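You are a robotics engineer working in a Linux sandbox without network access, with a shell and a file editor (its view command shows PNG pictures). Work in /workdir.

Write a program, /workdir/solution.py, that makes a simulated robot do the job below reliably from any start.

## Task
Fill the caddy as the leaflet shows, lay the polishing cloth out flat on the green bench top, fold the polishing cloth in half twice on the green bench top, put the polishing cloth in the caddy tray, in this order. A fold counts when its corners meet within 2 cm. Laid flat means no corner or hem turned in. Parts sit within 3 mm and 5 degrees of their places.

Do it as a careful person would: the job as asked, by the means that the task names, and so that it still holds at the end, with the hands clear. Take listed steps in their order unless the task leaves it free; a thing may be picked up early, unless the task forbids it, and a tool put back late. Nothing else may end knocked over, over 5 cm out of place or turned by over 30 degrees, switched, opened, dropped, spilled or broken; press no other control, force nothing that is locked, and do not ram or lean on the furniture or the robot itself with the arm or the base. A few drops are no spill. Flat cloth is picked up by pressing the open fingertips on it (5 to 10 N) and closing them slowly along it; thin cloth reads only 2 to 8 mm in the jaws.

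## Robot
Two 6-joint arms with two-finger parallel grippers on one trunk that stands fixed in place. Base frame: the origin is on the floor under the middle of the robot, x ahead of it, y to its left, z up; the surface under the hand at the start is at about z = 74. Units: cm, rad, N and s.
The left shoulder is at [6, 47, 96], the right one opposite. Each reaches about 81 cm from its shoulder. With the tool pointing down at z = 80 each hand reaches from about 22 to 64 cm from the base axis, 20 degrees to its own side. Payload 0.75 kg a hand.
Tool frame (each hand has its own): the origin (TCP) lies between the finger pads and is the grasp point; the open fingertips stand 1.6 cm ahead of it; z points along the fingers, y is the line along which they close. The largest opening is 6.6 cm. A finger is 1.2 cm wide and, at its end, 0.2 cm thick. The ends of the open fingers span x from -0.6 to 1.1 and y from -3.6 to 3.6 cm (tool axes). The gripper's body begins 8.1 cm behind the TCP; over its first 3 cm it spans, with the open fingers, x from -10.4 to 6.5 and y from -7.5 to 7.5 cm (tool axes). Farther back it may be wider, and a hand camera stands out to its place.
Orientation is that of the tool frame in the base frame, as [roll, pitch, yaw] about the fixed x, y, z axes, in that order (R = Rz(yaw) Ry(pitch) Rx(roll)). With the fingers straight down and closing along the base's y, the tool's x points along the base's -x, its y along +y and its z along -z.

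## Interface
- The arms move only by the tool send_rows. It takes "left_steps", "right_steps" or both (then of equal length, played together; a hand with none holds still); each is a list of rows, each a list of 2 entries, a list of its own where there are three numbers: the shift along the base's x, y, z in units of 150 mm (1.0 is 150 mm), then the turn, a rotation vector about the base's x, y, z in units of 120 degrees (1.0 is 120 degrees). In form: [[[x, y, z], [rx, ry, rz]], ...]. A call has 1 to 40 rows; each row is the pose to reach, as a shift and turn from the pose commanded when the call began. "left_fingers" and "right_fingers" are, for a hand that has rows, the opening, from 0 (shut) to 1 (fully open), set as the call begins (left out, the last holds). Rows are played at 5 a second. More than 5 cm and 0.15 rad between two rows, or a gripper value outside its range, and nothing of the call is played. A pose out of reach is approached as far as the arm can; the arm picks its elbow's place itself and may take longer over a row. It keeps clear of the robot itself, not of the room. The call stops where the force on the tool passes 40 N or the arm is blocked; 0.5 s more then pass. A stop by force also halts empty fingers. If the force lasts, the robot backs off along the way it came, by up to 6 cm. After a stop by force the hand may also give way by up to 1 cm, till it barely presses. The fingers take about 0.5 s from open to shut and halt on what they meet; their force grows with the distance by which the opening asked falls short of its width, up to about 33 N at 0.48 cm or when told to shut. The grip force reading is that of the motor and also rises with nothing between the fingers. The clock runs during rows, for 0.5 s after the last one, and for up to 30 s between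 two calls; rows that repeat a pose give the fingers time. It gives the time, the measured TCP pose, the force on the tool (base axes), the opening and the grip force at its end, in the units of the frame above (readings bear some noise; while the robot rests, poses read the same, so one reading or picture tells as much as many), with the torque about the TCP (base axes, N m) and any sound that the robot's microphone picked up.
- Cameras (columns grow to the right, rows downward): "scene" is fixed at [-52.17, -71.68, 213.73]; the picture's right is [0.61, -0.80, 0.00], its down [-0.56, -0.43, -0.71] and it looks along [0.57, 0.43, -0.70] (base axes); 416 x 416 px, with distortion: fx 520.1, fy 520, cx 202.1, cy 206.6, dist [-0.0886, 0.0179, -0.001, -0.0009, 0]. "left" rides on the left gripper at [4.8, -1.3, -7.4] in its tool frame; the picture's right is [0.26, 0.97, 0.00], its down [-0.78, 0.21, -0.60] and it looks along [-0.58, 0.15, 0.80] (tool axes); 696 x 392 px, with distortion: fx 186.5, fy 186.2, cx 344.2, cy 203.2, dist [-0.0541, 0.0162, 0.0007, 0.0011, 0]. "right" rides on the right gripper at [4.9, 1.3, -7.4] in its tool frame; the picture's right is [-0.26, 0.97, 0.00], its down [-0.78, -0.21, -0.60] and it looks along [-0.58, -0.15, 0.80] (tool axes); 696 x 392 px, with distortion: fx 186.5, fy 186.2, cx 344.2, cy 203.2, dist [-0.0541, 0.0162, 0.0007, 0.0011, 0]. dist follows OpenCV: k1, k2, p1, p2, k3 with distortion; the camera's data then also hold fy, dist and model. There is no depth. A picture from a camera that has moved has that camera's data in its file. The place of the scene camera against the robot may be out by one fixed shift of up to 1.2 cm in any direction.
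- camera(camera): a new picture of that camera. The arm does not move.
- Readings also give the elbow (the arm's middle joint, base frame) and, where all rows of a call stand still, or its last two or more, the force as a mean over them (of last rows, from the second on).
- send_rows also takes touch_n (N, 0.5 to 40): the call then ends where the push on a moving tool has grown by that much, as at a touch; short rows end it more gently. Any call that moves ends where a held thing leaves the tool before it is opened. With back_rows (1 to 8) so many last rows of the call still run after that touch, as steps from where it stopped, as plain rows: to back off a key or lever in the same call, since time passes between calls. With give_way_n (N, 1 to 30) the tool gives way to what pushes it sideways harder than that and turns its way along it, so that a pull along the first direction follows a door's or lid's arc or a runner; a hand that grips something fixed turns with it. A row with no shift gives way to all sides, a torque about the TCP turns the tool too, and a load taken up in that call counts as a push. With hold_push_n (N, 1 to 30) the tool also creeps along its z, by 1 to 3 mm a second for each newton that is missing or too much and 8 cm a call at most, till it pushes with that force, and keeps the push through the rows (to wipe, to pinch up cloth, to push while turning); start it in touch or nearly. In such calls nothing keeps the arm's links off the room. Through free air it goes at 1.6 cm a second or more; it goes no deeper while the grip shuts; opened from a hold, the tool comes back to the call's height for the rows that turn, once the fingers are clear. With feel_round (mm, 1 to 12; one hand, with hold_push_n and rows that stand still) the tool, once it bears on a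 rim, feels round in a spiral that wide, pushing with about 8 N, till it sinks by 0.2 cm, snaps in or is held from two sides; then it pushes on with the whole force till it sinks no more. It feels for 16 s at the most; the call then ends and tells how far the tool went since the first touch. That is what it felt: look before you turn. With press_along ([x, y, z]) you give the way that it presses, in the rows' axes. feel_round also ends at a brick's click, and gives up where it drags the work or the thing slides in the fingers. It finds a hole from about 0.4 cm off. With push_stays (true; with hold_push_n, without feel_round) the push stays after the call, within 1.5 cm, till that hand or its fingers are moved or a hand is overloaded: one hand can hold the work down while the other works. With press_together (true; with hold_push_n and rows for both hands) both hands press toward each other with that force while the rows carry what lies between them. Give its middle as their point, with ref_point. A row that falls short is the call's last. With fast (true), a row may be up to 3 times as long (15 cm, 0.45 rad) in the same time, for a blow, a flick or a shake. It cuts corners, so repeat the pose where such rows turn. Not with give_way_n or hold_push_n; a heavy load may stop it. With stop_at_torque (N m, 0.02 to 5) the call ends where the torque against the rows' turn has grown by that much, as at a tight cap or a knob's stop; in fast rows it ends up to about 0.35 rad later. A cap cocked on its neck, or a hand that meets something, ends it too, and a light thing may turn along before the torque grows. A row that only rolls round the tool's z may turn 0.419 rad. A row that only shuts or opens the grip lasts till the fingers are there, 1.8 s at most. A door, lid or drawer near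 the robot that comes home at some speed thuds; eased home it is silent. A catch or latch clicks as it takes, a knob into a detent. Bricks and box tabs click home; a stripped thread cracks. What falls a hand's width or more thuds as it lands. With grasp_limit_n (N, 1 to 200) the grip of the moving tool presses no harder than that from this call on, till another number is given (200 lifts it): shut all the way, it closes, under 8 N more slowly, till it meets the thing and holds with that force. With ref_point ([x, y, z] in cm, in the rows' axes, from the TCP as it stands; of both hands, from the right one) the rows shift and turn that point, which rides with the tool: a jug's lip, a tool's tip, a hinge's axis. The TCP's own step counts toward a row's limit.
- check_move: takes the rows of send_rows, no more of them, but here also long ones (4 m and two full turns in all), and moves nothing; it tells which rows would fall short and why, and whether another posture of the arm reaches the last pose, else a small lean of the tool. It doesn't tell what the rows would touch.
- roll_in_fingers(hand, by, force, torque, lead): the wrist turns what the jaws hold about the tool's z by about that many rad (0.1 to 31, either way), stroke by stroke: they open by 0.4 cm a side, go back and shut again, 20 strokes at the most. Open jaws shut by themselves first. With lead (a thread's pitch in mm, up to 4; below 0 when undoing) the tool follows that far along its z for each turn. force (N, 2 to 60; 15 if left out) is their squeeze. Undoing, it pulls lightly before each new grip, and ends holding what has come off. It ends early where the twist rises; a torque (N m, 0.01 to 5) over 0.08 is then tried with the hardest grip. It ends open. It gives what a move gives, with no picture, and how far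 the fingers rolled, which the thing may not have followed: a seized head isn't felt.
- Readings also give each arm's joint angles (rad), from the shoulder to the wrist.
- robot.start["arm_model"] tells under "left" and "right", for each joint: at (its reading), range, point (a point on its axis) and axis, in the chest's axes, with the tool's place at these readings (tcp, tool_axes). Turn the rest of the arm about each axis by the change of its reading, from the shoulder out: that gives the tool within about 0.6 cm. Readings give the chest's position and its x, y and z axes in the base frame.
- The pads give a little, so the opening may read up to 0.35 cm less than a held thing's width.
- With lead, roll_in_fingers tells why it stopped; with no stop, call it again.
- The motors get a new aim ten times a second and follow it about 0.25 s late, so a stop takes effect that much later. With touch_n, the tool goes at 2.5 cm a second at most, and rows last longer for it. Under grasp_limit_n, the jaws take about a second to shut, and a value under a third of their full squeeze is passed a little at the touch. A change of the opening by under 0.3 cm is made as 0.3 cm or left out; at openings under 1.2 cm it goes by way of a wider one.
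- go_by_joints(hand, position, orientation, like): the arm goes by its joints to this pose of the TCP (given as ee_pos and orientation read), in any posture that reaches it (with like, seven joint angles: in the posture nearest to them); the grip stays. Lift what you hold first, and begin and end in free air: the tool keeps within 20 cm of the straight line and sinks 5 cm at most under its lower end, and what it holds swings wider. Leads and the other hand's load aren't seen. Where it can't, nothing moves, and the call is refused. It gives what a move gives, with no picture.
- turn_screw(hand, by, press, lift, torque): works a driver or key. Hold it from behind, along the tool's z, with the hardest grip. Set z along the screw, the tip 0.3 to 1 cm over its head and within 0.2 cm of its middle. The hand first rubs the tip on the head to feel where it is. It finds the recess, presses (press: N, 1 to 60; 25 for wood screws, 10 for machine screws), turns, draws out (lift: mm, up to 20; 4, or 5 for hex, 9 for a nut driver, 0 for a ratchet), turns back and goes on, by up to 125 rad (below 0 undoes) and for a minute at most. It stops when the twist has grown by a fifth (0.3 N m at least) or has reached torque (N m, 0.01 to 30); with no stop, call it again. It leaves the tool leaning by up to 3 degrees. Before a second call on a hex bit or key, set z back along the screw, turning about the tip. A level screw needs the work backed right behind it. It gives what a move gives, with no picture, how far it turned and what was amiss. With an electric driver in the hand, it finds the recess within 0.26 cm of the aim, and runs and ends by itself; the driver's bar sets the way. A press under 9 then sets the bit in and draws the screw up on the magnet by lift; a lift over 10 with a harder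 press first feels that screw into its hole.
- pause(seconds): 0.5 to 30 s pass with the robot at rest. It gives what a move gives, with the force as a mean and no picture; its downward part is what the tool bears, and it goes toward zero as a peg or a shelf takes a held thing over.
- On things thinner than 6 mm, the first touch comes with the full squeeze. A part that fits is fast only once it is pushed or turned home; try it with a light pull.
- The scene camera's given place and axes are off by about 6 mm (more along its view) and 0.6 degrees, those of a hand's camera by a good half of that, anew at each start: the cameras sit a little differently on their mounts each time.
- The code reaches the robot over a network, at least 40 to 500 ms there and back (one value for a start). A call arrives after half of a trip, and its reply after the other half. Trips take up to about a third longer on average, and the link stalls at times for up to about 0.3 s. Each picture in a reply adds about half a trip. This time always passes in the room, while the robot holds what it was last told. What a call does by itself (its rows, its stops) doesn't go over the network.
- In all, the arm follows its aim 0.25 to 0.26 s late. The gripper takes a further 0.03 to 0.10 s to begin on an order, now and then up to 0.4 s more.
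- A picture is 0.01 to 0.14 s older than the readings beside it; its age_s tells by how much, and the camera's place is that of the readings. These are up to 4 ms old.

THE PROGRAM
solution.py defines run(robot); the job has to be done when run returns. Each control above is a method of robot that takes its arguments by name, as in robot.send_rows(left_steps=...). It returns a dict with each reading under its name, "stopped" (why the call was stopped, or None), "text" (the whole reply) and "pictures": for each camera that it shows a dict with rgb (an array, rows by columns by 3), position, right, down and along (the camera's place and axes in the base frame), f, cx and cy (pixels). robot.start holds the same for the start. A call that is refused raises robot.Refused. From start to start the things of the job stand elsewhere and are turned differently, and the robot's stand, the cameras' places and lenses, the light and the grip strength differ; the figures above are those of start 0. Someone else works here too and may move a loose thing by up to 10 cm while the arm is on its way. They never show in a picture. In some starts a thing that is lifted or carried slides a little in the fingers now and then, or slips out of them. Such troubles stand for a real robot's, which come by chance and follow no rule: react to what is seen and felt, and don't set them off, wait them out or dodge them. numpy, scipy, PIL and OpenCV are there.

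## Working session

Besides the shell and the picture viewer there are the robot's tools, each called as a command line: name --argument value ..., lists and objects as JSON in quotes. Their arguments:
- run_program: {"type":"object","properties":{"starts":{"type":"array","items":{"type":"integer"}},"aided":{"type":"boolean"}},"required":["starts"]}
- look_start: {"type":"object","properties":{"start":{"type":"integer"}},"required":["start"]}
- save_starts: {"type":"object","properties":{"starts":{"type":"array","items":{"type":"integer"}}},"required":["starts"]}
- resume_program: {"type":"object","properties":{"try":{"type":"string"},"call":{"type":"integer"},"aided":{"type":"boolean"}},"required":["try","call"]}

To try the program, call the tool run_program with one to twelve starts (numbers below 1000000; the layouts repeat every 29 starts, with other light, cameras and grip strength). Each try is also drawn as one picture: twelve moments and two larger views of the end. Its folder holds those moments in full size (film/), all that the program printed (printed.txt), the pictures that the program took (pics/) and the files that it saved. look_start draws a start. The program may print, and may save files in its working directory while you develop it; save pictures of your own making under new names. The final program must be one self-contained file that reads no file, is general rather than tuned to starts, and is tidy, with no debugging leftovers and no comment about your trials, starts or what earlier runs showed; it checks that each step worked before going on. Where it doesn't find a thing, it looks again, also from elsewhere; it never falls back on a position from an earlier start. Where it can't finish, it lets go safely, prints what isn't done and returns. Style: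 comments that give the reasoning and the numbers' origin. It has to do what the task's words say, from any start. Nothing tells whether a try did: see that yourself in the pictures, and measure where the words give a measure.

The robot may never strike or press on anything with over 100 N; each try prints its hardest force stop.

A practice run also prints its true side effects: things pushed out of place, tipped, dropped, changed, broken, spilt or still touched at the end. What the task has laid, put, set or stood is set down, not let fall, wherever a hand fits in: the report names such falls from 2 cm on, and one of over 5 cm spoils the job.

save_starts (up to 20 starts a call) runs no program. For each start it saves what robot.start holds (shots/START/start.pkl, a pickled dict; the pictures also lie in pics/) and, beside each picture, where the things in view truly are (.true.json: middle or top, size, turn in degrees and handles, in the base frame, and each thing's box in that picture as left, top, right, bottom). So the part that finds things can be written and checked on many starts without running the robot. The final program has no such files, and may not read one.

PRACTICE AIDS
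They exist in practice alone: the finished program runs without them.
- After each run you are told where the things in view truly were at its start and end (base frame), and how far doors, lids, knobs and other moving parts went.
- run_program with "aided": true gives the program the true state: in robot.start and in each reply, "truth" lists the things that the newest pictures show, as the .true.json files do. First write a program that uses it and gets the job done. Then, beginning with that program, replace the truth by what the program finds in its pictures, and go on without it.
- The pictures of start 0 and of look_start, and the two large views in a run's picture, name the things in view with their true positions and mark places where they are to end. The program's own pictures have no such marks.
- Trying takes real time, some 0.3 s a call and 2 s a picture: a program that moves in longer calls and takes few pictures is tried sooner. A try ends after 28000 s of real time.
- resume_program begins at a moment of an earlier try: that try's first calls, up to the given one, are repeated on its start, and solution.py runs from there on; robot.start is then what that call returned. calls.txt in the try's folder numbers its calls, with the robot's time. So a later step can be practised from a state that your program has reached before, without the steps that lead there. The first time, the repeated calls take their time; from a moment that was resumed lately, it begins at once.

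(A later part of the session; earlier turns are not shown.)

```bash
cd /workdir; cat src/i_cloth.py src/j_hands.py
```

```text
# ---------------------------------------------------------------- seeing the cloth

SIDE = 31.5                           # of the square cloth, as measured in the pictures
CELL = 0.2                            # of the maps of the bench


def yellow(view):
    """How much each pixel looks like the cloth; overexposed, it is paler and greener."""
    bright = ramp(view.val, 220, 250)
    return view.hue_near(45 + 4 * bright, 11 + 4 * bright) * ramp(view.sat + 0.15 * bright, 0.4, 0.6)


def crossing(a, u, b, v):
    """Where two level lines meet, each given as a point and a direction."""
    return a + u * np.cross(b - a, v)[2] / (np.cross(u, v)[2] + 1e-9)


class Outline:
    """The cloth's outline on the bench, from one or more views."""

    def __init__(self, views, scene, z=BENCH_Z + 0.1):
        xs, ys = np.arange(12, 90, CELL), scene.caddy[1] + np.arange(-90, 15, CELL)
        cells = grid(xs, ys, z)
        cloth, seen = np.ones(cells.shape[:2], np.float32), np.zeros(cells.shape[:2], bool)
        for view in views:
            colour, free = cv2.split(sample(np.dstack([yellow(view), view.free]).astype(np.float32),
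                                            view.project(cells, spread=3.0)))
            # What stands up from the bench hides some of it, but never the same part in all views.
            cloth = np.where(free > 0.99, np.minimum(cloth, colour), cloth)
            seen |= free > 0.99
        seen &= scene.caddy_distance(cells) > 0.3
        mask = cv2.morphologyEx(((cloth > 0.5) & seen).astype(np.uint8), cv2.MORPH_CLOSE, np.ones((3, 3)))
        contours = cv2.findContours(mask, cv2.RETR_EXTERNAL, cv2.CHAIN_APPROX_NONE)[0]
        contour = max(contours, key=cv2.contourArea, default=np.zeros((1, 1, 2), np.int32))
        mask = cv2.drawContours(0 * mask, [contour], 0, 1, -1)
        self.area, self.middle, self.origin = mask.sum() * CELL ** 2, cells[mask > 0].mean(0), cells[0, 0]
        inside, outside = (cv2.distanceTransform(m, cv2.DIST_L2, cv2.DIST_MASK_PRECISE) for m in (mask, 1 - mask))
        self.depths = (inside - outside + 0.5 - mask) * CELL
        rows, columns = contour[:, 0, 1], contour[:, 0, 0]
        hidden = cv2.dilate((~seen).astype(np.uint8), np.ones((5, 5)))[rows, columns]
        # Points 0.25 cm apart, counterclockwise as seen from above.
        points = gaussian_filter1d(cells[rows, columns], 1.0, axis=0, mode="wrap")
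        way = np.r_[0, np.cumsum(norm(np.diff(points, axis=0)))]
        steps = np.arange(0, way[-1] + 0.01, 0.25)
        self.points = np.array([np.interp(steps, way, column) for column in points.T]).T
        self.hidden = np.interp(steps, way, hidden) > 0

    def depth(self, points):
        """How far the points lie inside the outline; negative outside."""
        return sample(self.depths + 50, (points - self.origin)[..., 1::-1] / CELL) - 50

    def inward(self, i):
        return np.cross(UP, self.line(i - 8, i + 9)[1])

    def line(self, first, last):
        """A point and the direction of the line through a run of the outline, and its crookedness."""
        run = np.take(self.points, np.arange(first, last), axis=0, mode="wrap")
        _, spread, axes = np.linalg.svd(run - run.mean(0), full_matrices=False)
        return run.mean(0), axes[0] * np.sign(axes[0] @ (run[-1] - run[0])), spread[1] / np.sqrt(len(run))

    def corners(self):
        """The outline's tips as (doubt, tip, inward direction, index), the likest to a corner first."""
        before, after = (unit(np.roll(self.points, k, 0) - self.points) for k in (10, -10))
        sharp = (before * after).sum(1) - 2 * (np.cross(after, before)[:, 2] < 0)
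        found = []
        while sharp.max() > -0.7:
            i = sharp.argmax()
            sharp[np.arange(i - 10, i + 11) % len(sharp)] = -2
            if np.take(self.hidden, np.arange(i - 6, i + 7), mode="wrap").any():
                continue
            doubt = 0
            for length in (24, 12):   # a true corner has straight edges at a right angle
                (a, u, bend_a), (b, v, bend_b) = self.line(i - length, i - 1), self.line(i + 2, i + length + 1)
                doubt += abs(np.arcsin(np.clip(u @ v, -1, 1))) + 3 * (bend_a + bend_b)
            tip = crossing(a, u, b, v)
            found.append((doubt, tip if norm(tip - self.points[i]) < 1 else self.points[i], unit(v - u), i))
        return sorted(found, key=lambda corner: corner[0])

    def quadrangle(self):
        """Near left, near right, far right and far left corner, and the outline's worst gap to them."""
        box = cv2.boxPoints(cv2.minAreaRect(self.points[:, :2].astype(np.float32)))
        box = np.c_[box, self.points[:4, 2]]
        box = box[np.argsort([wrap(heading(p - box.mean(0)) - np.radians(270)) for p in box])]
        lines = []
        for a, b in zip(box, np.roll(box, -1, 0)):
            first, last = (norm(self.points - (a + (b - a) * share)).argmin() for share in (0.12, 0.88))
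            lines.append(self.line(first, first + max((last - first) % len(self.points), 3))[:2])
        corners = np.array([crossing(*lines[i - 1], *lines[i]) for i in range(4)])
        return corners, np.abs(self.depth(np.linspace(corners, np.roll(corners, -1, 0), 40))).max()

    def shift_in(self, view, near, radius, guess=np.zeros(3)):
        """How far a new view shows the outline round a point to have shifted, and how well it fits.

        Shifts within 4 cm of the guess are tried. The fit is 1 if all that is seen agrees.
        """
        steps = CELL * np.arange(-20 - int(radius / CELL), 21 + int(radius / CELL))
        cells = grid(near[0] + steps, near[1] + steps, self.origin[2])
        colour, free = cv2.split(sample(np.dstack([yellow(view), view.free]).astype(np.float32),
                                        view.project(cells + guess, spread=3.0)))
        depth, seen = self.depth(cells[20:-20, 20:-20]), np.float32(free > 0.99)
        pattern = np.float32(np.sign(depth) * (np.abs(depth) < 1.5) * (norm(cells[20:-20, 20:-20] - near) < radius))
        agree = cv2.matchTemplate((2 * colour - 1) * seen, pattern, cv2.TM_CCORR)
        fit = agree / np.maximum(cv2.matchTemplate(seen, np.abs(pattern), cv2.TM_CCORR), 0.4 * np.abs(pattern).sum() + 1)
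        shifts = grid(CELL * np.arange(-20, 21), CELL * np.arange(-20, 21), 0.0)
        best = np.unravel_index((fit - 0.01 * norm(shifts)).argmax(), fit.shape)
        return guess + shifts[best], fit[best]


class Hanging:
    """The cloth hanging from a point, as views from several sides show it."""

    def __init__(self, views, top):
        steps = np.arange(-14, 14.1, 0.4)
        self.heights = np.arange(BENCH_Z + 6, top[2] - 8, 0.4)
        self.cells = np.stack(np.meshgrid(top[0] + steps, top[1] + steps, self.heights, indexing="ij"), -1)
        self.gaps = 0                 # how far each cell lies outside the views' outlines, in sum
        for view in views:
            pixels = view.project(self.cells)
            labels = cv2.connectedComponents(np.uint8(yellow(view) * view.free > 0.5))[1]
            plumb = sample(np.float32(labels), pixels[25:46:2, 25:46:2].round())
            counts = np.bincount(plumb.astype(int).ravel(), minlength=2)[1:]
            if counts.max() < 200:
                raise Trouble("the hanging cloth was not seen")
            outside = ~np.isin(labels, 1 + np.flatnonzero(counts > 0.2 * counts.max()))
            distance = sample(cv2.distanceTransform(np.uint8(outside), cv2.DIST_L2, 5) - 500, pixels) + 500
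            self.gaps = self.gaps + distance * norm((top - view.pose[0])[:2]) / view.focal[0]
        # The cloth sways between the views, so a cell need not lie inside all outlines.
        self.tip = self.cells.reshape(-1, 3)[(self.cells[..., 2] + 0.8 * self.gaps).argmin()]
        self.length = top[2] - self.tip[2]

    def section(self, height, radius=np.inf):
        """The cells that the cloth may fill at this height over its tip, within a radius of it."""
        level = np.abs(self.heights - self.tip[2] - height).argmin()
        cells = self.cells[:, :, level]
        gaps = np.where(norm((cells - self.tip)[..., :2]) < radius, self.gaps[:, :, level], np.inf)
        return cells[gaps < gaps.min() + 0.2]


# ---------------------------------------------------------------- handling the cloth

TOUCH_Z = BENCH_Z + 0.2               # of a fingertip that touches the cloth
PINCH = 4.0                           # the opening that a pinch begins with
INSET = 1.2                           # how far inside a corner the outer fingertip stands
PRESS = dict(hold_push_n=6, press_along=[0, 0, -1])       # within the 5 to 10 N that cloth asks for


def on_tips(spot, rot):
    """The tool pose whose fingertips' lowest edge is at the spot."""
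    return spot - rot @ [0.25 + 0.85 * np.clip(-5 * rot[2, 0], -1, 1), 0, TIP], rot


def tips_of(pose):
    return pose[0] - on_tips(np.zeros(3), pose[1])[0]


def yaw_of(rot):
    """The heading that a tilted hand has when it is set upright."""
    return heading(turn_onto(rot[:, 2], -UP) @ rot[:, 1]) - np.pi / 2


def hands_gap(a, b):
    """The least distance between two hands at these poses."""
    balls = hand_balls(PINCH)
    one, other = (p + balls[:, :3] @ rot.T for p, rot in (a, b))
    return (norm(one[:, None] - other) - balls[:, 3] - balls[:, 3:]).min()


class Pinch:
    """One hand pinching the cloth near a point of its outline, where the cloth runs inward."""

    def __init__(self, arm, tip, inward, spot, yaw, opening, lean=0.0):
        self.arm, self.tip, self.inward, self.spot = arm, tip, inward, at_height(spot, TOUCH_Z)
        self.yaw, self.opening, self.lean = yaw, opening, lean
        across = flat(yaw + np.pi / 2)
        self.across = across if across @ inward > 0 else -across
        # Both fingertips have to bear on the cloth, so the hand may only tilt about the jaws' line.
        bearing = arm.bearing(spot)
        for self.tilt in np.arange(lean, 0.85, 0.07):
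            self.pose = on_tips(self.spot, tool(yaw, self.tilt * np.sign(np.cos(yaw - bearing))))
            if arm.reaches(lifted(self.pose, 6)) and arm.reaches((self.pose[0] + 0.5 * flat(bearing), self.pose[1])):
                break

    @property
    def fingers(self):
        """Where the inner and the outer fingertip stand."""
        return self.spot + np.outer([1, -1], self.across) * self.opening / 2

    def moved(self, tip, inward=None):
        """The same pinch for the cloth lying with its tip elsewhere, and perhaps turned."""
        turn = 0.0 if inward is None else heading(inward) - heading(self.inward)
        return Pinch(self.arm, tip, rot_z(turn) @ self.inward, tip + rot_z(turn) @ (self.spot - self.tip),
                     self.yaw + turn, self.opening, self.lean)


class Handling:
    """Looking at the cloth, pinching it up, carrying it and letting it go."""

    def __init__(self, work):
        self.work, self.rig, self.scene = work, work.rig, work.scene
        self.left, self.right = work.left, work.right

    def view_of(self, arm, target, distance=42):
        """A picture with the target in the middle of the part that the fingers leave free."""
        bearing = arm.bearing(target)
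        target = at_height(target, BENCH_Z) - flat(bearing) * 0.07 * distance
        for tilt in (5, 15, 25, 35, 45, 55, 65):
            pose = aimed(target, distance, bearing, tilt)
            if arm.reaches(pose):
                break
        self.work.go(arm, pose, opening=0, speed=26)
        self.rig.last_view = self.rig.look(arm); return self.rig.last_view  # say(
        return self.rig.look(arm)

    def survey(self, near):
        """The cloth's outline, from as many views as it takes to see all of it."""
        views, targets = [], []
        elsewhere = [np.array([x, self.scene.caddy[1] + y, BENCH_Z]) for y in (-50, -28, -72) for x in (36, 56)]
        for _ in range(8):
            targets.append(at_height(near, BENCH_Z))
            views.append(self.view_of(self.right, near))
            outline = Outline(views, self.scene)
            unseen = outline.points[outline.hidden] if outline.area > 40 else np.array(elsewhere)
            gaps = norm(unseen[:, None] - targets).min(1)
            if gaps.max(initial=0) < 5:
                break
            # Aimed beyond the hidden stretch, the next view shows what the cloth has there.
            near = unseen[gaps.argmax()] + 4 * unit(unseen[gaps.argmax()] - outline.middle) * (outline.area > 40)
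        outline.views = views  # say(
        if outline.area <= 40:
            raise Trouble("the cloth was not found on the bench")
        return outline

    def rate(self, pinch, beside=None):
        """How awkward a pinch is, perhaps beside the other hand's; infinite if it can't be made."""
        cost = 0.5 * posture_cost(pinch.arm, pinch.pose, 6) + 1.5 * pinch.tilt
        cost += 0.15 * abs(wrap(pinch.yaw - pinch.arm.bearing(pinch.spot)))
        if not np.isfinite(cost) or pinch.fingers[:, 0].min() < self.scene.front + 0.5:
            return np.inf
        balls = hand_balls(pinch.opening)
        gap = self.scene.clearance([lifted(pinch.pose, 0.5)], balls[balls[:, 2] < -0.9])[0]
        if gap < 0.8 or self.scene.caddy_distance(pinch.fingers).min() < 1.2:
            return np.inf
        if beside and min(hands_gap(lifted(pinch.pose, up), beside.pose) for up in (-2, 2)) < 3:
            return np.inf
        return cost

    def best_of(self, arm, tip, inward, spots, opening, beside=None, ending=None):
        """The cost and the best pinch out of (spot, the jaws' line, cost), with the hand either way round.

        ending is the tip and inward direction that the cloth is to be laid down with.
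        """
        best = (np.inf, None)
        for spot, across, cost in spots:
            for side in (1, -1):
                pinch = Pinch(arm, tip, inward, spot, heading(across) + side * np.pi / 2, opening)
                total = cost + self.rate(pinch, beside)
                if total < best[0]:
                    # It has to be possible still if the cloth is found a little farther away.
                    total += min(self.rate(pinch.moved(tip + 1.5 * flat(arm.bearing(tip)))), 3.0)
                    total += self.rate(pinch.moved(*ending)) if ending else 0
                if total < best[0]:
                    best = (total, pinch)
        return best

    def at_corner(self, arm, outline, tip, inward, **options):
        """The best pinch with both fingertips on a corner, closing about along its middle line."""
        near = (tip + grid(*[np.arange(-6, 6.1, 0.2)] * 2, 0.0)).reshape(-1, 3)
        spots = [(tip + inward * (INSET + PINCH / 2), inward, 0.0)]
        for turn in (0.4, -0.4, 0.8, -0.8):
            across = flat(heading(inward) + turn)
            depth = np.minimum(*(outline.depth(near + across * side * PINCH / 2) for side in (1, -1)))
            spots.append((near[(norm(near - tip) + 10 * np.maximum(0.8 - depth, 0)).argmin()], across, abs(turn)))
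        return self.best_of(arm, tip, inward, spots, PINCH, **options)

    def at_edge(self, arm, point, inward, opening=PINCH, **options):
        """The best pinch with the outer finger beside an edge, as a wall to push all layers up against."""
        ways = [(flat(heading(inward) + turn), abs(turn)) for turn in (0, 0.4, -0.4)]
        spots = [(point + across * (opening / 2 - 0.4), across, cost) for across, cost in ways]
        return self.best_of(arm, point, inward, spots, opening, **options)

    def hover(self, pinch, height=6):
        self.work.go(pinch.arm, self.scene.raised(pinch.arm, pinch.pose, height), opening=pinch.opening)
        return self.rig.look(pinch.arm)

    def press(self, pinches, opened, rows, slide=0.0):
        """Bear on the bench with the jaws set to a share of their opening, and slide outward."""
        options = dict(PRESS)
        for pinch in pinches:
            shifts = np.outer(np.minimum(np.arange(1, rows + 1) / 3, 1), -slide * pinch.across) / 15
            options[pinch.arm.name + "_steps"] = [[shift.tolist(), [0, 0, 0]] for shift in shifts]
            options[pinch.arm.name + "_fingers"] = min(opened * pinch.opening / MAX_OPENING, 1.0)
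        self.rig.update(self.rig.robot.send_rows(**options))
        for pinch in pinches:
            pinch.arm.lead = np.zeros(6)
            pinch.arm.resync()
            pinch.arm.goal = pinch.arm.pose

    def bear_down(self, pinches, opened):
        """Press till the fingertips sink no more."""
        for _ in range(3):
            heights = [pinch.arm.pose[0][2] for pinch in pinches]
            self.press(pinches, opened, 6)
            if all(p.arm.force[2] > 6 or p.arm.pose[0][2] > z - 0.1 for p, z in zip(pinches, heights)):
                break
        say("  pressed", [(tips_of(p.arm.pose) - p.spot, p.arm.force[2]) for p in pinches])

    def lines(self, ways, speed, **options):
        """Straight moves of the hands in step, as {arm: [poses]}."""
        return self.rig.play({arm: arm.line(*poses, speed=speed) for arm, poses in ways.items()}, **options)

    def pinch_up(self, *pinches):
        """Press the open fingertips on the cloth, shut them along it and tell whether they hold it."""
        if not all(np.isfinite(posture_cost(p.arm, p.pose, 0)) for p in pinches):
            raise Trouble("the cloth is out of reach")
        self.lines({p.arm: [lifted(p.pose, 0.5)] for p in pinches}, 9, hold=1)
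        for pinch in pinches:
            self.rig.settle(pinch.arm, lifted(pinch.pose, 0.5), 0.25, 2)
        self.bear_down(pinches, 1)
        self.press(pinches, 0, 5)
        for _ in range(6):            # the jaws may creep shut for some seconds
            before = [pinch.arm.width for pinch in pinches]
            self.press(pinches, 0, 2)
            if all(width - p.arm.width < 0.03 and p.arm.grip > 6 for p, width in zip(pinches, before)):
                break
        say("  shut", [(tips_of(p.arm.pose) - p.spot, p.arm.width, p.arm.grip) for p in pinches])
        self.lines({p.arm: [lifted(p.pose, 2.2)] for p in pinches}, 6, hold=1)
        say("  up", [p.arm.width for p in pinches], self.rig.robot.t)
        return all(self.holds(pinch.arm) for pinch in pinches)

    def take(self, pinch, outline, radius=5.0):
        """Make a pinch where the hand's own camera shows its place to be, and return it."""
        planned = pinch
        for _ in range(3):
            shift, fit = outline.shift_in(self.hover(pinch), planned.tip, radius, pinch.tip - planned.tip)
            pinch = planned.moved(planned.tip + shift)
            say("  hover", pinch.arm.name, self.rig.robot.n, shift[:2], fit, "yaw", np.degrees([pinch.yaw, pinch.tilt, heading(pinch.across) - heading(pinch.inward)]).round(), true_tip(self, pinch.tip))
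            if fit < 0.3:
                raise Trouble("the cloth is not where it was")
            if self.pinch_up(pinch):
                return pinch
        raise Trouble("the cloth couldn't be pinched up")

    @staticmethod
    def holds(arm):
        """Empty jaws read 0.00 and one layer of the cloth 0.06 cm."""
        return 0.03 < arm.width < 2.5

    @staticmethod
    def holding(arm, spot, yaw, lean):
        """Joint angles that bring the fingertips to the spot, tilted by lean or as the reach asks."""
        bearing = arm.bearing(spot)
        upright = tool(bearing + np.clip(wrap(yaw - bearing), -2.7, 2.7))
        best = (np.inf, None)
        for tilt in np.arange(lean, 1.9, 0.05):
            pose = on_tips(spot, rot_of(np.cross(flat(bearing), UP) * tilt) @ upright)
            q = arm.inverse(pose)
            if q is not None and arm.within_limits(q):
                best = min(best, (tilt + 4 * max(0.7 - q[2], 0), q), key=lambda b: b[0])
        if best[1] is None:
            raise Trouble(f"the {arm.name} hand can't reach {np.round(spot)}")
        return best[1]

    def carry(self, ways, speed=14.0, hold=1, lean=0.0):
        """Lead the hands in step along {arm: [(fingertips' spot, heading), ...]}."""
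        qs = {}
        for arm, way in ways.items():
            keys = np.array([[*spot, arm.bearing(spot) + wrap(turn - arm.bearing(spot)), lean]
                             for spot, turn in [(tips_of(arm.pose), yaw_of(arm.pose[1])), *way]])
            keys[0, 4] = np.arccos(np.clip(-arm.pose[1][2, 2], -1, 1))
            dense = np.vstack([np.linspace(a, b, 9)[1:] for a, b in zip(keys, keys[1:])])
            qs[arm] = np.array([arm.angles] + [self.holding(arm, key[:3], *key[3:]) for key in dense])
        spans = [[max(norm(b[0] - a[0]) / (speed / 5), norm(vector_of(b[1] @ a[1].T)) / 0.11, 1e-6)
                  for a, b in zip(map(arm.forward, q), map(arm.forward, q[1:]))] for arm, q in qs.items()]
        ends = np.r_[0, np.cumsum(np.max(spans, axis=0))]
        shares = np.pad(np.linspace(0, ends[-1], int(ends[-1]) + 2), (3, 4), "edge")
        # Averaged over a second, the hanging cloth's period, the way doesn't set it swinging.
        paths = {arm: np.array([np.convolve(np.interp(shares, ends, column), [0.2] * 5, "valid")
                                for column in q.T]).T for arm, q in qs.items()}
        for _ in range(3):
            stopped = self.rig.play(paths, hold=hold)
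            if stopped: say("  carry stopped", stopped, [(a.pose[0], a.q, a.force) for a in ways])
            if stopped != "out of reach":
                break
            # A row that falls short ends its call, but the way can be taken up from there.
            done = sum(norm((path - arm.angles)[:, [0, 1, 2, 4]]) for arm, path in paths.items()).argmin()
            paths = {arm: path[min(done + 1, len(path) - 1):] for arm, path in paths.items()}
        if stopped and any(norm(arm.pose[0] - arm.forward(q[-1])[0]) > 1.5 for arm, q in qs.items()):
            raise Trouble(f"the hands were stopped: {stopped}")
        if not all(self.holds(arm) for arm in ways):
            raise Trouble("the cloth has slipped out")

    def undo(self, *pinches):
        """Set pinches down where they belong and open them while pressing, which draws the pleat out.

        The shut jaws hold the cloth where the inner fingertip took it, so that one is to stay put.
        """
        shut = [pinch.moved(pinch.tip + pinch.fingers[0] - pinch.spot) for pinch in pinches]
        if not all(np.isfinite(posture_cost(p.arm, p.pose, 0)) for p in shut):
            raise Trouble("the cloth can't be set down there")
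        self.lines({p.arm: [lifted(p.pose, 0.4)] for p in shut}, 5, hold=1)
        self.bear_down(shut, 0)
        self.press(shut, 1.1, 5, slide=0.5 + shut[0].opening / 2)
        say("  undone", [(tips_of(p.arm.pose) - p.spot, p.arm.width) for p in pinches])
        self.lines({p.arm: [self.scene.raised(p.arm, p.arm.pose, 7)] for p in shut}, 10)

    def release(self, outwards, opening=2.4):
        """Open {arm: direction} and draw back that way, which lays the pinched fold over."""
        for arm in outwards:
            self.rig.jaws(arm, opening)
        self.rig.play({arm: arm.swing(*[self.scene.raised(arm, (arm.goal[0] + way * out, arm.goal[1]), up)
                                        for out, up in ((2.5, 0.1), (4.0, 0.6), (4.0, 7))], speed=8)
                       for arm, way in outwards.items()})
```

```bash
cd /workdir; cat src/k_spread.py src/l_fold.py src/dbg.py
```

```text
# ---------------------------------------------------------------- spreading the cloth

NEAR_X = 27.0                         # where the spread cloth's near edge is to lie
AHEAD = np.array([1.0, 0.0, 0.0])
HANG = np.array([37.0, 0.0, 130.0])   # from here the cloth hangs within both hands' reach


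def toward(degrees):
    return flat(np.radians(degrees))


class Spreading(Handling):
    """Lays the cloth out flat.

    Whatever hangs lowest is a corner, so the left hand takes that. With a second hold on a fold
    beside it, one of its hems hangs free; drawn out on the bench, that ends in the next corner,
    which the right hand pinches up. From these two the cloth hangs open.
    """

    def __init__(self, work):
        super().__init__(work)
        # The cloth's left edge: clear of the caddy, and where both hands reach it.
        self.edge = min(self.scene.caddy[1] - 15, 3.0)
        self.near = np.array([48, self.scene.caddy[1] - 53, BENCH_Z])
        self.endings = [(self.spot(NEAR_X, 0, 0.1), toward(-45)), (self.spot(NEAR_X, SIDE, 0.1), toward(45))]

    def spot(self, x, across, height):
        """A point so far to the right of the cloth's left edge and so high over the bench."""
        return np.array([x, self.edge - across, BENCH_Z + height])

    def look(self, tag=""):
        self.work.park(self.left)
        outline = self.survey(self.near)
        self.near = outline.middle
        corners, gap = outline.quadrangle()  # say(
        dump(self, outline, tag); say("LOOK", tag, self.rig.robot.n, self.rig.robot.t, len(outline.views), round(outline.area / SIDE ** 2, 3), norm(corners - np.roll(corners, 1, 0)), round(float(gap), 2), true_cloth(self))
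        return outline

    def hang_up(self, outline):
        """The right hand takes the cloth by its edge, away from what may be corners, and lifts it."""
        tips = np.array([tip for _, tip, _, _ in outline.corners()[:4]] + [outline.middle])
        options = [(cost - 0.2 * min(norm(tips - outline.points[i]).min(), 6), pinch)
                   for i in range(0, len(outline.points), 8) if not outline.hidden[i]
                   for cost, pinch in [self.at_edge(self.right, outline.points[i], outline.inward(i), 5.0)] if pinch]
        if not options:
            raise Trouble("the right hand doesn't reach the cloth")
        pinch = self.take(min(options, key=lambda option: option[0])[1], outline, 8.0)
        self.carry({self.right: [(at_height(0.8 * pinch.spot + 0.2 * HANG, 108), pinch.yaw),
                                 (HANG, self.right.bearing(HANG))]}, 18)

    def go_round(self, arm, turn):
        """Move the level, open hand on an arc round the hanging cloth, to point at it from there."""
        now = wrap(heading(arm.pose[1][:, 2]) - arm.bearing(HANG))
        turns = np.linspace(now, turn, 2 + int(abs(turn - now) / 0.2))[1:]
        self.rig.move(arm, *[aimed(at_height(HANG, 94), 18, arm.bearing(HANG) + t, 90) for t in turns], speed=25, hold=2)

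    def look_round(self, arm):
        """The cloth hanging from the other hand, seen from straight on and from both sides."""
        self.work.go(arm, aimed(at_height(HANG, 94), 18, arm.bearing(HANG), 90), opening=MAX_OPENING)
        views = [self.rig.look(arm)]
        for side in (-1, 1):
            self.go_round(arm, side * arm.side * np.pi / 4)
            views.append(self.rig.look(arm))
        hanging = Hanging(views, HANG)
        say("HANG", arm.name, self.rig.robot.n, self.rig.robot.t, hanging.length, hanging.tip, true_cloth(self))
        return hanging

    def grip(self, arm, point, yaw, deeper=()):
        """Shut the level jaws on the hanging cloth, and deeper in while they find nothing."""
        self.go_round(arm, yaw - arm.bearing(HANG))
        # Low down the wrist has to clear the robot's platform, higher up its straight posture.
        poses = [aimed(point, -depth, yaw, 75 + 1.2 * (point[2] - 88)) for depth in (-9, 0, *deeper)]
        self.rig.move(arm, poses[0])
        for pose in poses[1:]:
            self.rig.move(arm, pose, opening=MAX_OPENING, speed=10, hold=2)
            self.rig.shut(arm)
            say("  grip", arm.name, self.rig.robot.n, np.degrees(yaw).round(), arm.pose[0], arm.pose[0] - pose[0], arm.width, true_near(self, arm))
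            if self.holds(arm):
                self.rig.move(arm, (pose[0], rot_z(arm.bearing(pose[0]) - yaw) @ pose[1]))
                return True
            self.rig.jaws(arm, MAX_OPENING)
        self.rig.move(arm, poses[0])
        self.go_round(arm, 0)
        return False

    def pass_on(self, arm, hanging):
        """The hand takes the cloth by its lowest tip and lifts that, as the other one lets go."""
        tail = hanging.section(3.0, 5)
        yaw = min(arm.bearing(HANG) + np.radians([45, -45]), key=lambda a: np.ptp(tail @ flat(a + np.pi / 2)))
        if not self.grip(arm, hanging.section(1.6, 3).mean(0), yaw):
            return False
        other = self.left if arm is self.right else self.right
        # The old hold goes round and down to its own side first, so that the cloth doesn't fall far.
        spots = np.linspace(tips_of(arm.pose), at_height(HANG, 110), 4)[1:]
        aparts = min(0.88 * hanging.length, 27) * unit([[0, other.side, up] for up in (0.7, 0.1, -0.4)])
        self.carry({arm: [(spot, arm.bearing(spot)) for spot in spots],
                    other: [(spot, other.bearing(spot)) for spot in spots + aparts]}, 18)
        yaw = arm.bearing(HANG) + ROLL * arm.side
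        self.rig.jaws(other, MAX_OPENING)
        self.rig.swing(other, (other.pose[0] - 12 * flat(other.bearing(HANG)) + 3 * UP, other.pose[1]))
        self.carry({arm: [(HANG, yaw)]}, 12, hold=3)
        return True

    def take_fold(self, hanging):
        """The right hand takes the fold that stands out most, just above the side corners."""
        height = SIDE * (np.sqrt(2) - 1) + 2.5
        cells, options = hanging.section(height), []
        for yaw in self.right.bearing(HANG) + np.radians([45, -45]):
            depth, aside = cells @ flat(yaw), flat(yaw + np.pi / 2)
            front = cells[depth < depth.min() + 0.7]
            options.append((np.ptp(front @ aside) + 0.3 * np.ptp(cells @ aside), yaw, front.mean(0)))
        say("  folds", options)
        _, yaw, point = min(options, key=lambda option: option[0])
        return self.grip(self.right, point, yaw, deeper=(1.3, 2.6, 3.9))

    def raise_both(self, ends, yaws):
        """Lift both hands to their ends; the line between them turns on the way up."""
        starts = np.array([tips_of(arm.pose) for arm in self.rig.arms])
        lines = [(pair[1] - pair[0]) * [1, 1, 0] for pair in (starts, ends)]
        turn = wrap(heading(lines[1]) - heading(lines[0]))
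        ways = {}
        for arm, start, end, yaw, side in zip(self.rig.arms, starts, ends, yaws, (-1, 1)):
            first = wrap(yaw_of(arm.pose[1]) - arm.bearing(start)) + arm.bearing(start)
            last = wrap(yaw - arm.bearing(end)) + arm.bearing(end)
            ways[arm] = []
            for share, rise in ((0, 0.25), (0.15, 0.55), (0.55, 0.85), (1, 1)):
                middle = (1 - share) * starts.mean(0) + share * np.mean(ends, axis=0)
                half = flat(heading(lines[0]) + turn * share) * (norm(np.array(lines)) @ [1 - share, share]) / 2
                ways[arm].append((at_height(middle + side * half, start[2] + rise * (end[2] - start[2])),
                                  first + (last - first) * share))
        self.carry(ways, 16, hold=3)
        say("  hang", np.degrees(yaws).round(), norm(lines[1]), true_cloth(self))

    def find_neighbour(self):
        """Draw the cloth out away from the robot, and pinch the corner that trails."""
        line, way = toward(-80), toward(10)
        starts = [self.spot(24, 8, 0) + line * span for span in (0, norm(self.left.pose[0] - self.right.pose[0]))]
        yaws = np.radians([-80, 100])
        self.carry({arm: [(start + way * 4 + UP * 32, yaw), (start + UP * 27, yaw)]
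                    for arm, start, yaw in zip(self.rig.arms, starts, yaws)}, hold=3)
        say("  hang", norm(starts[1] - starts[0]), true_cloth(self)); self.rig.look()  # say(
        # The left hand stays above the bottles; only the trailing corner has to lie on the bench.
        self.carry({arm: [(start + way * along + UP * height, yaw) for along, height in ((2, 21), (11, 16), (22, 11))]
                    for arm, start, yaw in zip(self.rig.arms, starts, yaws)})
        say("  drawn", true_cloth(self))
        self.carry({self.right: [(starts[1] + way * 29 - line * 2.5 + UP * 2, yaws[1])]}, 10)
        self.release({self.right: way})
        self.work.go(self.right, (self.spot(42, 36, 24), tool(0.4)))
        grip = tips_of(self.left.pose)
        outline = Outline([self.view_of(self.right, self.spot(37, 23, 0), 28)], self.scene)
        outline.views = [self.rig.last_view]; dump(self, outline, "apex"); say("APEX", self.rig.robot.n, true_cloth(self))
        options = []
        for doubt, tip, inward, i in outline.corners()[:5]:
            # The hem from the neighbour runs straight to the left hand.
            askew = abs(wrap(heading(outline.points[(i - 28) % len(outline.points)] - tip) - heading(grip - tip) - 0.1))
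            doubt += 1.5 * askew + 0.25 * abs(norm(grip - tip) - 27)
            say("   tip", tip[:2], doubt, askew, norm(grip - tip), true_tip(self, tip))
            if doubt < 3.5:
                cost, pinch = self.at_corner(self.right, outline, tip, inward, ending=self.endings[1])
                if pinch and hands_gap(pinch.pose, self.left.pose) > 2:
                    options.append((doubt + 0.3 * cost, pinch))
        return self.take(min(options, key=lambda option: option[0])[1], outline) if options else None

    def lay_flat(self, pinch):
        """Let the cloth hang from two corners and draw it out toward the robot.

        pinch is the right hand's, or None if it has taken its corner in the air.
        """
        laid = pinch and pinch.moved(*self.endings[1])
        holds = [self.spot(NEAR_X + 1.6, 1.6, 0), at_height(laid.fingers[0], BENCH_Z) if laid else self.spot(NEAR_X + 1.2, SIDE - 2.5, 0)]
        yaws = [LEFT_YAW, laid.yaw if laid else np.pi / 2]
        length = SIDE - 1.5
        ends = [hold + AHEAD * (length + 3) + UP * (length + 3) for hold in holds]
        if pinch:
            self.raise_both(ends, yaws)
        else:
            self.carry({arm: [(end, yaw)] for arm, end, yaw in zip(self.rig.arms, ends, yaws)}, hold=3)
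        self.rig.look(); self.rig.look(self.left)  # say(
        stations = [(length + 2.5, length), (length - 6, length - 4), (12, 11), (3, 4.5), (0.3, 2.5), (0, 1.0)]
        self.carry({arm: [(hold + AHEAD * along + UP * height, yaw) for along, height in stations]
                    for arm, hold, yaw in zip(self.rig.arms, holds, yaws)}, 11)
        say("  laid", true_cloth(self)); self.rig.look(self.left)  # say(
        if laid:
            self.undo(laid)
        self.release({self.left: toward(135)} | ({} if laid else {self.right: -AHEAD}))
        self.near = self.spot(NEAR_X + 14, SIDE / 2, 0)

    def open_out(self, outline):
        """One attempt to get from any heap to the flat cloth."""
        self.hang_up(outline)
        free = self.left
        for _ in range(7):
            hanging = self.look_round(free)
            # Only from a corner, and untangled, does it hang almost as long as its diagonal.
            if free is self.left or hanging.length < SIDE * np.sqrt(2) - 6:
                if self.pass_on(free, hanging):
                    free = self.right if free is self.left else self.left
            elif self.take_fold(hanging):
                # A single layer at that height is the next corner itself.
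                if self.right.width < 0.11:
                    return self.lay_flat(None)
                pinch = self.find_neighbour()
                if pinch:
                    return self.lay_flat(pinch)
                self.work.park(self.right)
                self.carry({self.left: [(HANG - 20 * UP, self.left.bearing(HANG)), (HANG, self.left.bearing(HANG) + ROLL)]}, hold=3)
        raise Trouble("two neighbouring corners were not found")

    def let_go(self):
        """After a mishap: lower what is still held onto the bench, open the jaws and rise."""
        for arm in (self.right, self.left):
            if self.holds(arm) and arm.grip > 1.5:
                p = tips_of(arm.pose)
                spot = np.array([np.clip(p[0], 35, 45), min(p[1], self.edge - 12), BENCH_Z + 3])
                try:
                    self.carry({arm: [(at_height(spot, np.clip(p[2], spot[2], 118)), arm.bearing(spot)), (spot, arm.bearing(spot))]})
                except Trouble:
                    pass
            self.rig.jaws(arm, 4.0)
            if arm.pose[0][2] < ABOVE_ALL:
                self.rig.swing(arm, self.scene.raised(arm, arm.pose, ABOVE_ALL - arm.pose[0][2]), speed=12)
            self.work.park(arm)
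ROLL, LEFT_YAW = 0.0, np.radians(-45)  # say(


# ---------------------------------------------------------------- folding the cloth

class Folding(Spreading):
    """Folds the spread cloth twice and lays it in the tray.

    A fold is made by pinching the cloth up along its middle: the halves then hang side by side
    and are drawn out on each other, and no corner is touched or creased.
    """

    def sighted(self, pinch, outline, ends):
        """The pinch, moved to where the hand's own camera shows its side of the cloth to be."""
        if not np.isfinite(self.rate(pinch)):
            raise Trouble(f"the {pinch.arm.name} hand can't reach the cloth's middle")
        view = self.hover(pinch, 8)
        shifts, fits = zip(*(outline.shift_in(view, end, 13.0) for end in ends))
        if min(fits) < 0.5:
            raise Trouble("the cloth is not where it was")
        line = unit(ends[1] - ends[0])
        aside = outline.shift_in(view, pinch.tip, 6.0)[0] @ pinch.inward
        say("  sighted", pinch.arm.name, self.rig.robot.n, shifts[0][:2], shifts[1][:2], aside, fits, pinch.spot, np.degrees(pinch.tilt))
        return pinch.moved(pinch.tip + line * (np.mean(shifts, axis=0) @ line) + pinch.inward * aside)

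    def pinch_middle(self, outline, corners, insets, opening, yaws, lean):
        """Both hands pinch the cloth's sides, half its length from the far corners."""
        length = norm(corners - np.roll(corners, 1, 0)).max()
        middles = [far + unit(near - far) * length / 2 for near, far in (corners[[0, 3]], corners[[1, 2]])]
        line, pinches = unit(middles[1] - middles[0]), []
        for i in (1, 0):
            inward = line * (1 - 2 * i)
            pinch = Pinch(self.rig.arms[i], middles[i], inward, middles[i] + inward * insets[i],
                          heading(line) + yaws[i], opening, lean)
            pinches.insert(0, self.sighted(pinch, outline, corners[[i, 3 - i]]))
            if i and lean:            # out of the way while the left hand comes
                self.rig.move(self.right, (self.right.goal[0] + line * 8, self.right.goal[1]))
        say("  before", true_cloth(self))
        if not self.pinch_up(*pinches):
            raise Trouble("the cloth's sides couldn't be pinched up")
        say("  after", true_cloth(self))
        return pinches

    def lay_halves(self, ends, yaws, way, length, lean=0.0):
        """Draw the hanging halves out, trailing that way, till the fingertips are at the ends."""
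        self.carry({arm: [(end + way * along + UP * height, yaw) for along, height in
                          ((length + 3, length - 0.5), (length - 3, length - 3), (3, 4), (0, 0.9))]
                    for arm, end, yaw in zip(self.rig.arms, ends, yaws)}, 8, lean=lean)
        say("  laid", true_cloth(self))
        self.release({arm: -way for arm in self.rig.arms})

    def fold_once(self, outline, corners, opening=4.5):
        """Lift the cloth by the middles of its side hems, and lay it down turned, as a strip along x."""
        pinches = self.pinch_middle(outline, corners, (1.4, 1.4), opening, (0, 0), 0.0)
        length, span, way = (SIDE - opening) / 2, norm(pinches[1].spot - pinches[0].spot), toward(90)
        ends = [self.spot(29 + along, length + 1.75, 0) for along in (0, span)]
        self.raise_both([end + way * (length + 3) + UP * (length + 4) for end in ends], (0, 0))
        self.lay_halves(ends, (0, 0), way, length)
        self.near = self.spot(43, 9.5, 0)

    def fold_again(self, outline, corners, opening):
        """The same across the strip; the hands lean apart and turn their short sides to each other."""
        pinches = self.pinch_middle(outline, corners, (2.0, 1.4), opening, (np.pi, 0), 0.3)
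        length, span = (SIDE - opening) / 2, norm(pinches[1].spot - pinches[0].spot)
        ends, yaws = [self.spot(34, 3.75 + across, 0) for across in (0, span)], (np.pi / 2, -np.pi / 2)
        self.carry({p.arm: [(p.spot + UP * 7, p.yaw), (end + AHEAD * (length + 1) + UP * (length + 3), yaw)]
                    for p, end, yaw in zip(pinches, ends, yaws)}, 8, hold=3, lean=0.5)
        say("  hang", true_cloth(self)); self.rig.look()  # say(
        self.lay_halves(ends, yaws, AHEAD, length, 0.5)
        self.near = self.spot(37, 9.5, 0)

    def put_in_tray(self, outline, corners, opening=5.0):
        """The left hand takes the folded cloth by its near edge and draws it out in the tray."""
        arm = self.left
        start = (corners[0] + corners[1]) / 2
        inward = unit((corners[2] + corners[3]) / 2 - start)
        pinch = self.best_of(arm, start, inward, [(start + inward * (opening / 2 + TRAY_IN), inward, 0)], opening)[1]
        if not pinch:
            raise Trouble("the left hand can't reach the folded cloth")
        self.work.park(self.right)
        pinch = self.take(pinch, outline, 10.0)
        way = flat(self.scene.caddy[2])
        laid = pinch.moved(in_caddy(self.scene.caddy, (TRAY_X - SIDE / 4 - 0.5, 0, CADDY_FLOOR)), way)
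        end = at_height(laid.fingers[0], BENCH_Z + CADDY_FLOOR)
        length = SIDE / 2 - opening - TRAY_IN
        high = UP * (length + CADDY_TOP + 4)
        self.carry({arm: [(pinch.spot + pinch.inward * 4 + high, pinch.yaw), (end + way * (length + 1) + high, laid.yaw)]}, 9, hold=4)
        say("  over tray", true_cloth(self)); self.rig.look()  # say(
        self.carry({arm: [(end + way * along + UP * height, laid.yaw) for along, height in
                          ((length + 1, length + 1), (length - 3, length - 2), (3, 4), (0, 1.2))]}, 7)
        say("  placed", true_cloth(self))  # say(
        self.rig.jaws(arm, 2.5)
        self.rig.move(arm, self.scene.raised(arm, arm.goal, 9), speed=8)
TRAY_IN = -0.4  # say(
import pickle, time
RANGE=[[-3.05433,3.05433],[-1.81514,1.22173],[0,0],[0.03491,3.10669],[-3.05433,3.05433],[-1.8326,2.19911],[-3.05433,3.05433]]
MODEL={'left':{'point':[0,[6,47,0]],'range':RANGE},'right':{'point':[0,[6,-47,0]],'range':RANGE}}
class Spy:
    """development only: logs every call"""
    def __init__(s,robot): s._r=robot; s.start=dict(robot.start); s.start.setdefault('arm_model',MODEL); s.start.setdefault('chest position',[0,0,96]); s.Refused=robot.Refused; s.log=[]; s.last=robot.start; s.t=0; s.n=0
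    def __getattr__(s,name):
        f=getattr(s._r,name)
        def call(**k):
            r=f(**k); s.last=r; s.t=r.get('time_s',s.t)
            d={a:b for a,b in r.items() if a!='pictures'}; d.update(call=name,args=k,n=len(s.log)+1)
            if name=='camera': d['pic']={a:b for a,b in r['pictures'][k['camera']].items() if a!='rgb'}
            s.log.append(d); s.n=len(s.log); return r
        return call
    def truth(s,name):
        for d in s.log[::-1]+[s.start]:
            for t in d.get('truth') or []:
                if name in t['name']: return t
    def save(s): pickle.dump(s.log,open('log.pkl','wb'))
LOG=open('log.txt','w')
def _f(x): return np.round(x,2).tolist() if isinstance(x,(np.ndarray,float,np.floating)) else [_f(y) for y in x] if isinstance(x,(list,tuple)) else x
def say(*a):
    print(*[_f(x) for x in a],file=LOG,flush=True)
def run(robot):
    spy=Spy(robot)
    try: main(spy)
    except Exception:
        import traceback; say(traceback.format_exc()); print('EXC',traceback.format_exc()[-200:])
    finally: spy.save()
KEY=dict(oil='oil',wax='wax',lube='lubricant',gloss='gloss',string='cleaner')
def true_of(f,b):
    """estimated middle less the true one, both in the caddy's frame"""
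    r=f.rig.robot; t=r.truth(KEY[b.name]); c=r.truth('care caddy')
    if not t or not c: return ''
    o,R=caddy_pose(f.scene.caddy); true=(np.array(t['centre'])-[*c['centre'][:2],74])@rot_z(np.radians(c['yaw']+90))
    return f"err {np.round((b.at(b.height/2)-o)@R-true,2).tolist()} tilt {t['tilt']}/{np.degrees(np.arccos(b.axis[2])):.1f}"

class Abort(Exception): pass
NTROUBLE=[0,3]
def abort_check():
    NTROUBLE[0]+=1
    if NTROUBLE[0]>=NTROUBLE[1]: raise Abort('too many troubles')
def true_corners(f):
    r=f.rig.robot; t=r.truth('polishing'); c=r.truth('care caddy')
    if not t or not c: return None,None
    if 'frame' not in r.__dict__: r.frame=(f.scene.caddy.copy(),np.array([*c['centre'][:2],74]),rot_z(np.radians(c['yaw']+90)))
    return in_caddy(r.frame[0],(np.array(t['own_corners'])-r.frame[1])@r.frame[2]),t
def true_cloth(f):
    C,t=true_corners(f)
    return '' if C is None else f"T{(C-[0,0,74]).round(1).tolist()} open {t['lies_open']} top {t['top_z']}".replace(', ',',')
def true_tip(f,p):
    C,t=true_corners(f)
    if C is None: return ''
    i=norm((C-p)[:,:2]).argmin(); return f"c{i} {(p-C[i])[:2].round(1).tolist()}"
def dump(f,O,tag):
    """top view of a survey"""
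    half,sc=25,6; m=np.array([45,f.edge-17]); n=2*half*sc; a=half-np.arange(n)/sc
    cells=grid(m[0]+a,m[1]+a,74.1); im=np.zeros((n,n,3),np.float32)
    for v in O.views[::-1]:
        u=v.project(cells); k=sample(v.free,u)>.99; im[k]=sample(v.rgb,u)[k]
    px=lambda p:(int((m[1]+half-p[1])*sc),int((m[0]+half-p[0])*sc))
    for p,h in zip(O.points[::3],O.hidden[::3]): cv2.circle(im,px(p),0,(255,0,0) if h else (0,0,255))
    for d,t,i,_ in O.corners()[:5]: cv2.putText(im,f'{d:.1f}',px(t-1.5*i),0,.4,(0,0,0))
    C=true_corners(f)[0]
    for k,c in enumerate([] if C is None else C): cv2.circle(im,px(c),3+k,(255,0,255) if c[2]<74.4 else (255,255,255))
    cv2.putText(im,f'{START} {f.rig.robot.n} {tag}',(2,12),0,.45,(255,255,255))
    cv2.imwrite(f'top_{f.rig.robot.n:04d}.png',np.clip(im,0,255).astype(np.uint8)[...,::-1])
import os
START=int(os.getcwd().split('start')[-1].split('_')[0]) if 'start' in os.getcwd() else 0
def true_near(f,arm):
    C,t=true_corners(f)
    if C is None: return ''
    p,R=arm.pose; i=norm(C-p).argmin(); return f"c{i} in tool {((C[i]-p)@R).round(1).tolist()}"
```

resume_program --try "017_start437" --call 132 --aided true

```text
start 437: the program ran to its end; ended at 363 s after 34 calls; force stops 0; side effects: none; picture: runs/021_start437/film.png
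truly, at the start (base frame, cm): lemon oil bottle middle [52.3, 42.8, 79.9], turned -121.0 degrees; paste wax jar middle [31.7, 42.3, 78.2], turned -119.0 degrees; nut lubricant stick middle [61.7, 42.2, 78.0], turned 82.0 degrees; lacquer gloss bottle middle [56.8, 35.3, 80.7], turned -30.0 degrees; string cleaner bottle middle [46.1, 39.6, 79.7], turned 16.0 degrees; polishing cloth middle [46.0, -33.5, 76.1], its own corners [[41.6, -28.0, 74.1], [36.8, -35.5, 75.7], [53.8, -36.6, 74.1], [52.8, -22.1, 74.1]], 23% lying open; green bench top top [64.8, -1.5, 74.0], turned 90.0 degrees; caddy tray top [40.3, 19.0, 74.6], turned -90.0 degrees; care caddy middle [44.3, 19.0, 75.6], turned -90.0 degrees
truly, at the end (base frame, cm): lemon oil bottle middle [52.3, 42.8, 79.9], turned -121.0 degrees; paste wax jar middle [31.7, 42.3, 78.2], turned -119.0 degrees; nut lubricant stick middle [61.7, 42.2, 78.0], turned 82.0 degrees; lacquer gloss bottle middle [56.8, 35.3, 80.7], turned -30.0 degrees; string cleaner bottle middle [46.1, 39.6, 79.7], turned 16.0 degrees; polishing cloth middle [51.1, -5.5, 74.7], its own corners [[59.8, 1.0, 76.2], [57.5, 1.0, 75.5], [59.0, 1.2, 74.1], [57.8, 0.8, 75.2]], 25% lying open; green bench top top [64.8, -1.5, 74.0], turned 90.0 degrees; caddy tray top [40.3, 19.0, 74.6], turned -90.0 degrees; brown work board middle [44.1, 38.5, 74.6], turned -90.0 degrees
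```

resume_program --try "017_start437" --call 132 --aided true

```text
start 437: the program ran to its end; ended at 360 s after 31 calls; force stops 0; side effects: none; picture: runs/022_start437/film.png
truly, at the start (base frame, cm): lemon oil bottle middle [52.3, 42.8, 79.9], turned -121.0 degrees; paste wax jar middle [31.7, 42.3, 78.2], turned -119.0 degrees; nut lubricant stick middle [61.7, 42.2, 78.0], turned 82.0 degrees; lacquer gloss bottle middle [56.8, 35.3, 80.7], turned -30.0 degrees; string cleaner bottle middle [46.1, 39.6, 79.7], turned 16.0 degrees; polishing cloth middle [46.0, -33.5, 76.1], its own corners [[41.6, -28.0, 74.1], [36.8, -35.5, 75.7], [53.8, -36.6, 74.1], [52.8, -22.1, 74.1]], 23% lying open; green bench top top [64.8, -1.5, 74.0], turned 90.0 degrees; caddy tray top [40.3, 19.0, 74.6], turned -90.0 degrees; care caddy middle [44.3, 19.0, 75.6], turned -90.0 degrees
truly, at the end (base frame, cm): lemon oil bottle middle [52.3, 42.8, 79.9], turned -121.0 degrees; paste wax jar middle [31.7, 42.3, 78.2], turned -119.0 degrees; nut lubricant stick middle [61.7, 42.2, 78.0], turned 82.0 degrees; lacquer gloss bottle middle [56.8, 35.3, 80.7], turned -30.0 degrees; string cleaner bottle middle [46.1, 39.6, 79.7], turned 16.0 degrees; polishing cloth middle [51.5, -5.1, 74.4], its own corners [[58.6, 3.0, 75.2], [58.0, 1.7, 75.0], [59.2, 1.4, 74.1], [58.9, 1.1, 75.2]], 27% lying open; green bench top top [64.8, -1.5, 74.0], turned 90.0 degrees; caddy tray top [40.3, 19.0, 74.6], turned -90.0 degrees; brown work board middle [44.1, 38.5, 74.6], turned -90.0 degrees
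```

```bash
cd /workdir; cat runs/02[12]_start437/log.txt; ls runs/021_start437 runs/021_start437/pics
```

```text
VARIANT {'w': 4.5, 'at': 0.5, 'steps': 4, 'scoop': 1.3, 'dip': 0.1, 'high': 0.85}
LOOK strip 7 312.3 2 0.5 [31.78, 15.31, 31.71, 15.59] 0.64 
hover [-0.2, 0.2, 0.0] 0.8600000143051147 T[[28.4,2.2,0.1],[28.2,1.7,0.1],[59.6,1.3,0.1],[59.2,0.9,1.2]] open 0.52 top 75.4
  pressed [0.01, -0.14, 0.24] 9.3
   step 3.42 1.4 [-0.03, -0.07, 0.15] 324.1
   step 2.21 0.1 [0.89, -0.15, 0.1] 325.8
   step 1.28 9.5 [1.44, 0.08, 0.14] 327.1
   step 0.29 33.4 [2.21, 0.31, 0.56] 328.6
  shut T[[29.8,1.9,0.9],[28.8,0.9,0.6],[59.5,1.2,0.1],[58.3,0.8,1.2]] open 0.47 top 76.5
  up 0.26 33.2 T[[30.0,0.9,1.7],[29.1,0.1,2.1],[59.5,1.2,0.1],[58.3,0.8,1.2]] open 0.47 top 76.9
arc 50 T[[33.4,1.2,8.0],[32.8,0.4,8.7],[59.5,1.2,0.1],[58.3,0.8,1.2]] open 0.41 top 83.2
arc 90 T[[45.5,1.7,10.4],[41.4,0.7,11.6],[59.5,1.2,0.1],[58.3,0.8,1.2]] open 0.32 top 85.9
arc 135 T[[51.9,2.2,7.9],[48.4,0.2,8.8],[59.5,1.2,0.1],[58.3,0.8,1.2]] open 0.26 top 82.9
arc 180 T[[59.0,0.3,3.8],[56.9,1.1,3.1],[59.5,1.2,0.1],[58.3,0.8,1.2]] open 0.26 top 77.8
open T[[58.7,0.8,3.6],[56.0,0.3,4.1],[59.3,1.1,0.1],[58.1,0.7,1.2]] open 0.25 top 78.1
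LOOK fold2 34 362.9 1 0.26 [16.97, 16.85, 14.26, 15.39] 0.84 T[[60.1,0.9,2.2],[57.8,0.9,1.5],[59.3,1.1,0.1],[58.1,0.7,1.2]] open 0.25 top 77.7
VARIANT {'w': 4.5, 'at': 0.5, 'steps': 1, 'scoop': 0, 'dip': 0.17, 'high': 0.85}
LOOK strip 7 312.2 2 0.5 [31.75, 15.29, 31.92, 15.61] 0.53 
hover [0.0, 0.2, 0.0] 0.8799999952316284 T[[28.4,2.2,0.1],[28.2,1.7,0.1],[59.6,1.3,0.1],[59.2,0.9,1.2]] open 0.52 top 75.4
  pressed [0.09, 0.22, 0.42] 9.1
   step 0.74 18.8 [-0.01, 0.58, 0.4] 324.3
  shut T[[28.7,2.2,0.2],[28.4,1.6,0.1],[59.6,1.3,0.1],[59.2,0.9,1.2]] open 0.51 top 75.4
  up 0.22 33.4 T[[29.1,2.3,2.4],[28.6,1.7,2.0],[59.6,1.3,0.1],[59.2,0.9,1.2]] open 0.51 top 77.2
arc 50 T[[33.2,0.3,8.7],[33.0,0.0,8.4],[59.6,1.3,0.1],[59.2,0.9,1.2]] open 0.42 top 83.4
arc 90 T[[45.2,1.7,11.5],[44.6,1.1,11.1],[59.6,1.3,0.1],[59.2,0.9,1.2]] open 0.33 top 86.0
arc 135 T[[51.1,1.7,9.5],[50.6,1.1,8.9],[59.6,1.3,0.1],[59.2,0.9,1.2]] open 0.27 top 83.5
arc 180 T[[57.9,1.5,3.8],[57.5,1.0,3.3],[59.7,1.3,0.1],[59.3,1.0,1.2]] open 0.27 top 77.8
open T[[58.9,2.8,1.2],[55.2,-0.3,5.0],[59.5,1.3,0.1],[59.1,0.9,1.2]] open 0.27 top 79.0
LOOK fold2 31 359.4 1 0.27 [15.83, 15.95, 15.58, 17.18] 0.42 T[[58.9,2.9,1.2],[58.3,1.6,1.0],[59.5,1.3,0.1],[59.2,1.0,1.2]] open 0.27 top 76.5
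runs/021_start437:
calls.txt
film
film.png
log.pkl
log.txt
pics
printed.txt
solution.py
top_0007.png
top_0034.png

runs/021_start437/pics:
165_right.json
165_right.png
166_left.json
166_left.png
167_right.json
167_right.png
170_right.json
170_right.png
172_right.json
172_right.png
174_right.json
174_right.png
185_right.json
185_right.png
188_left.json
188_left.png
191_left.json
191_left.png
193_left.json
193_left.png
195_left.json
195_left.png
198_left.json
198_left.png
202_right.json
202_right.png
```

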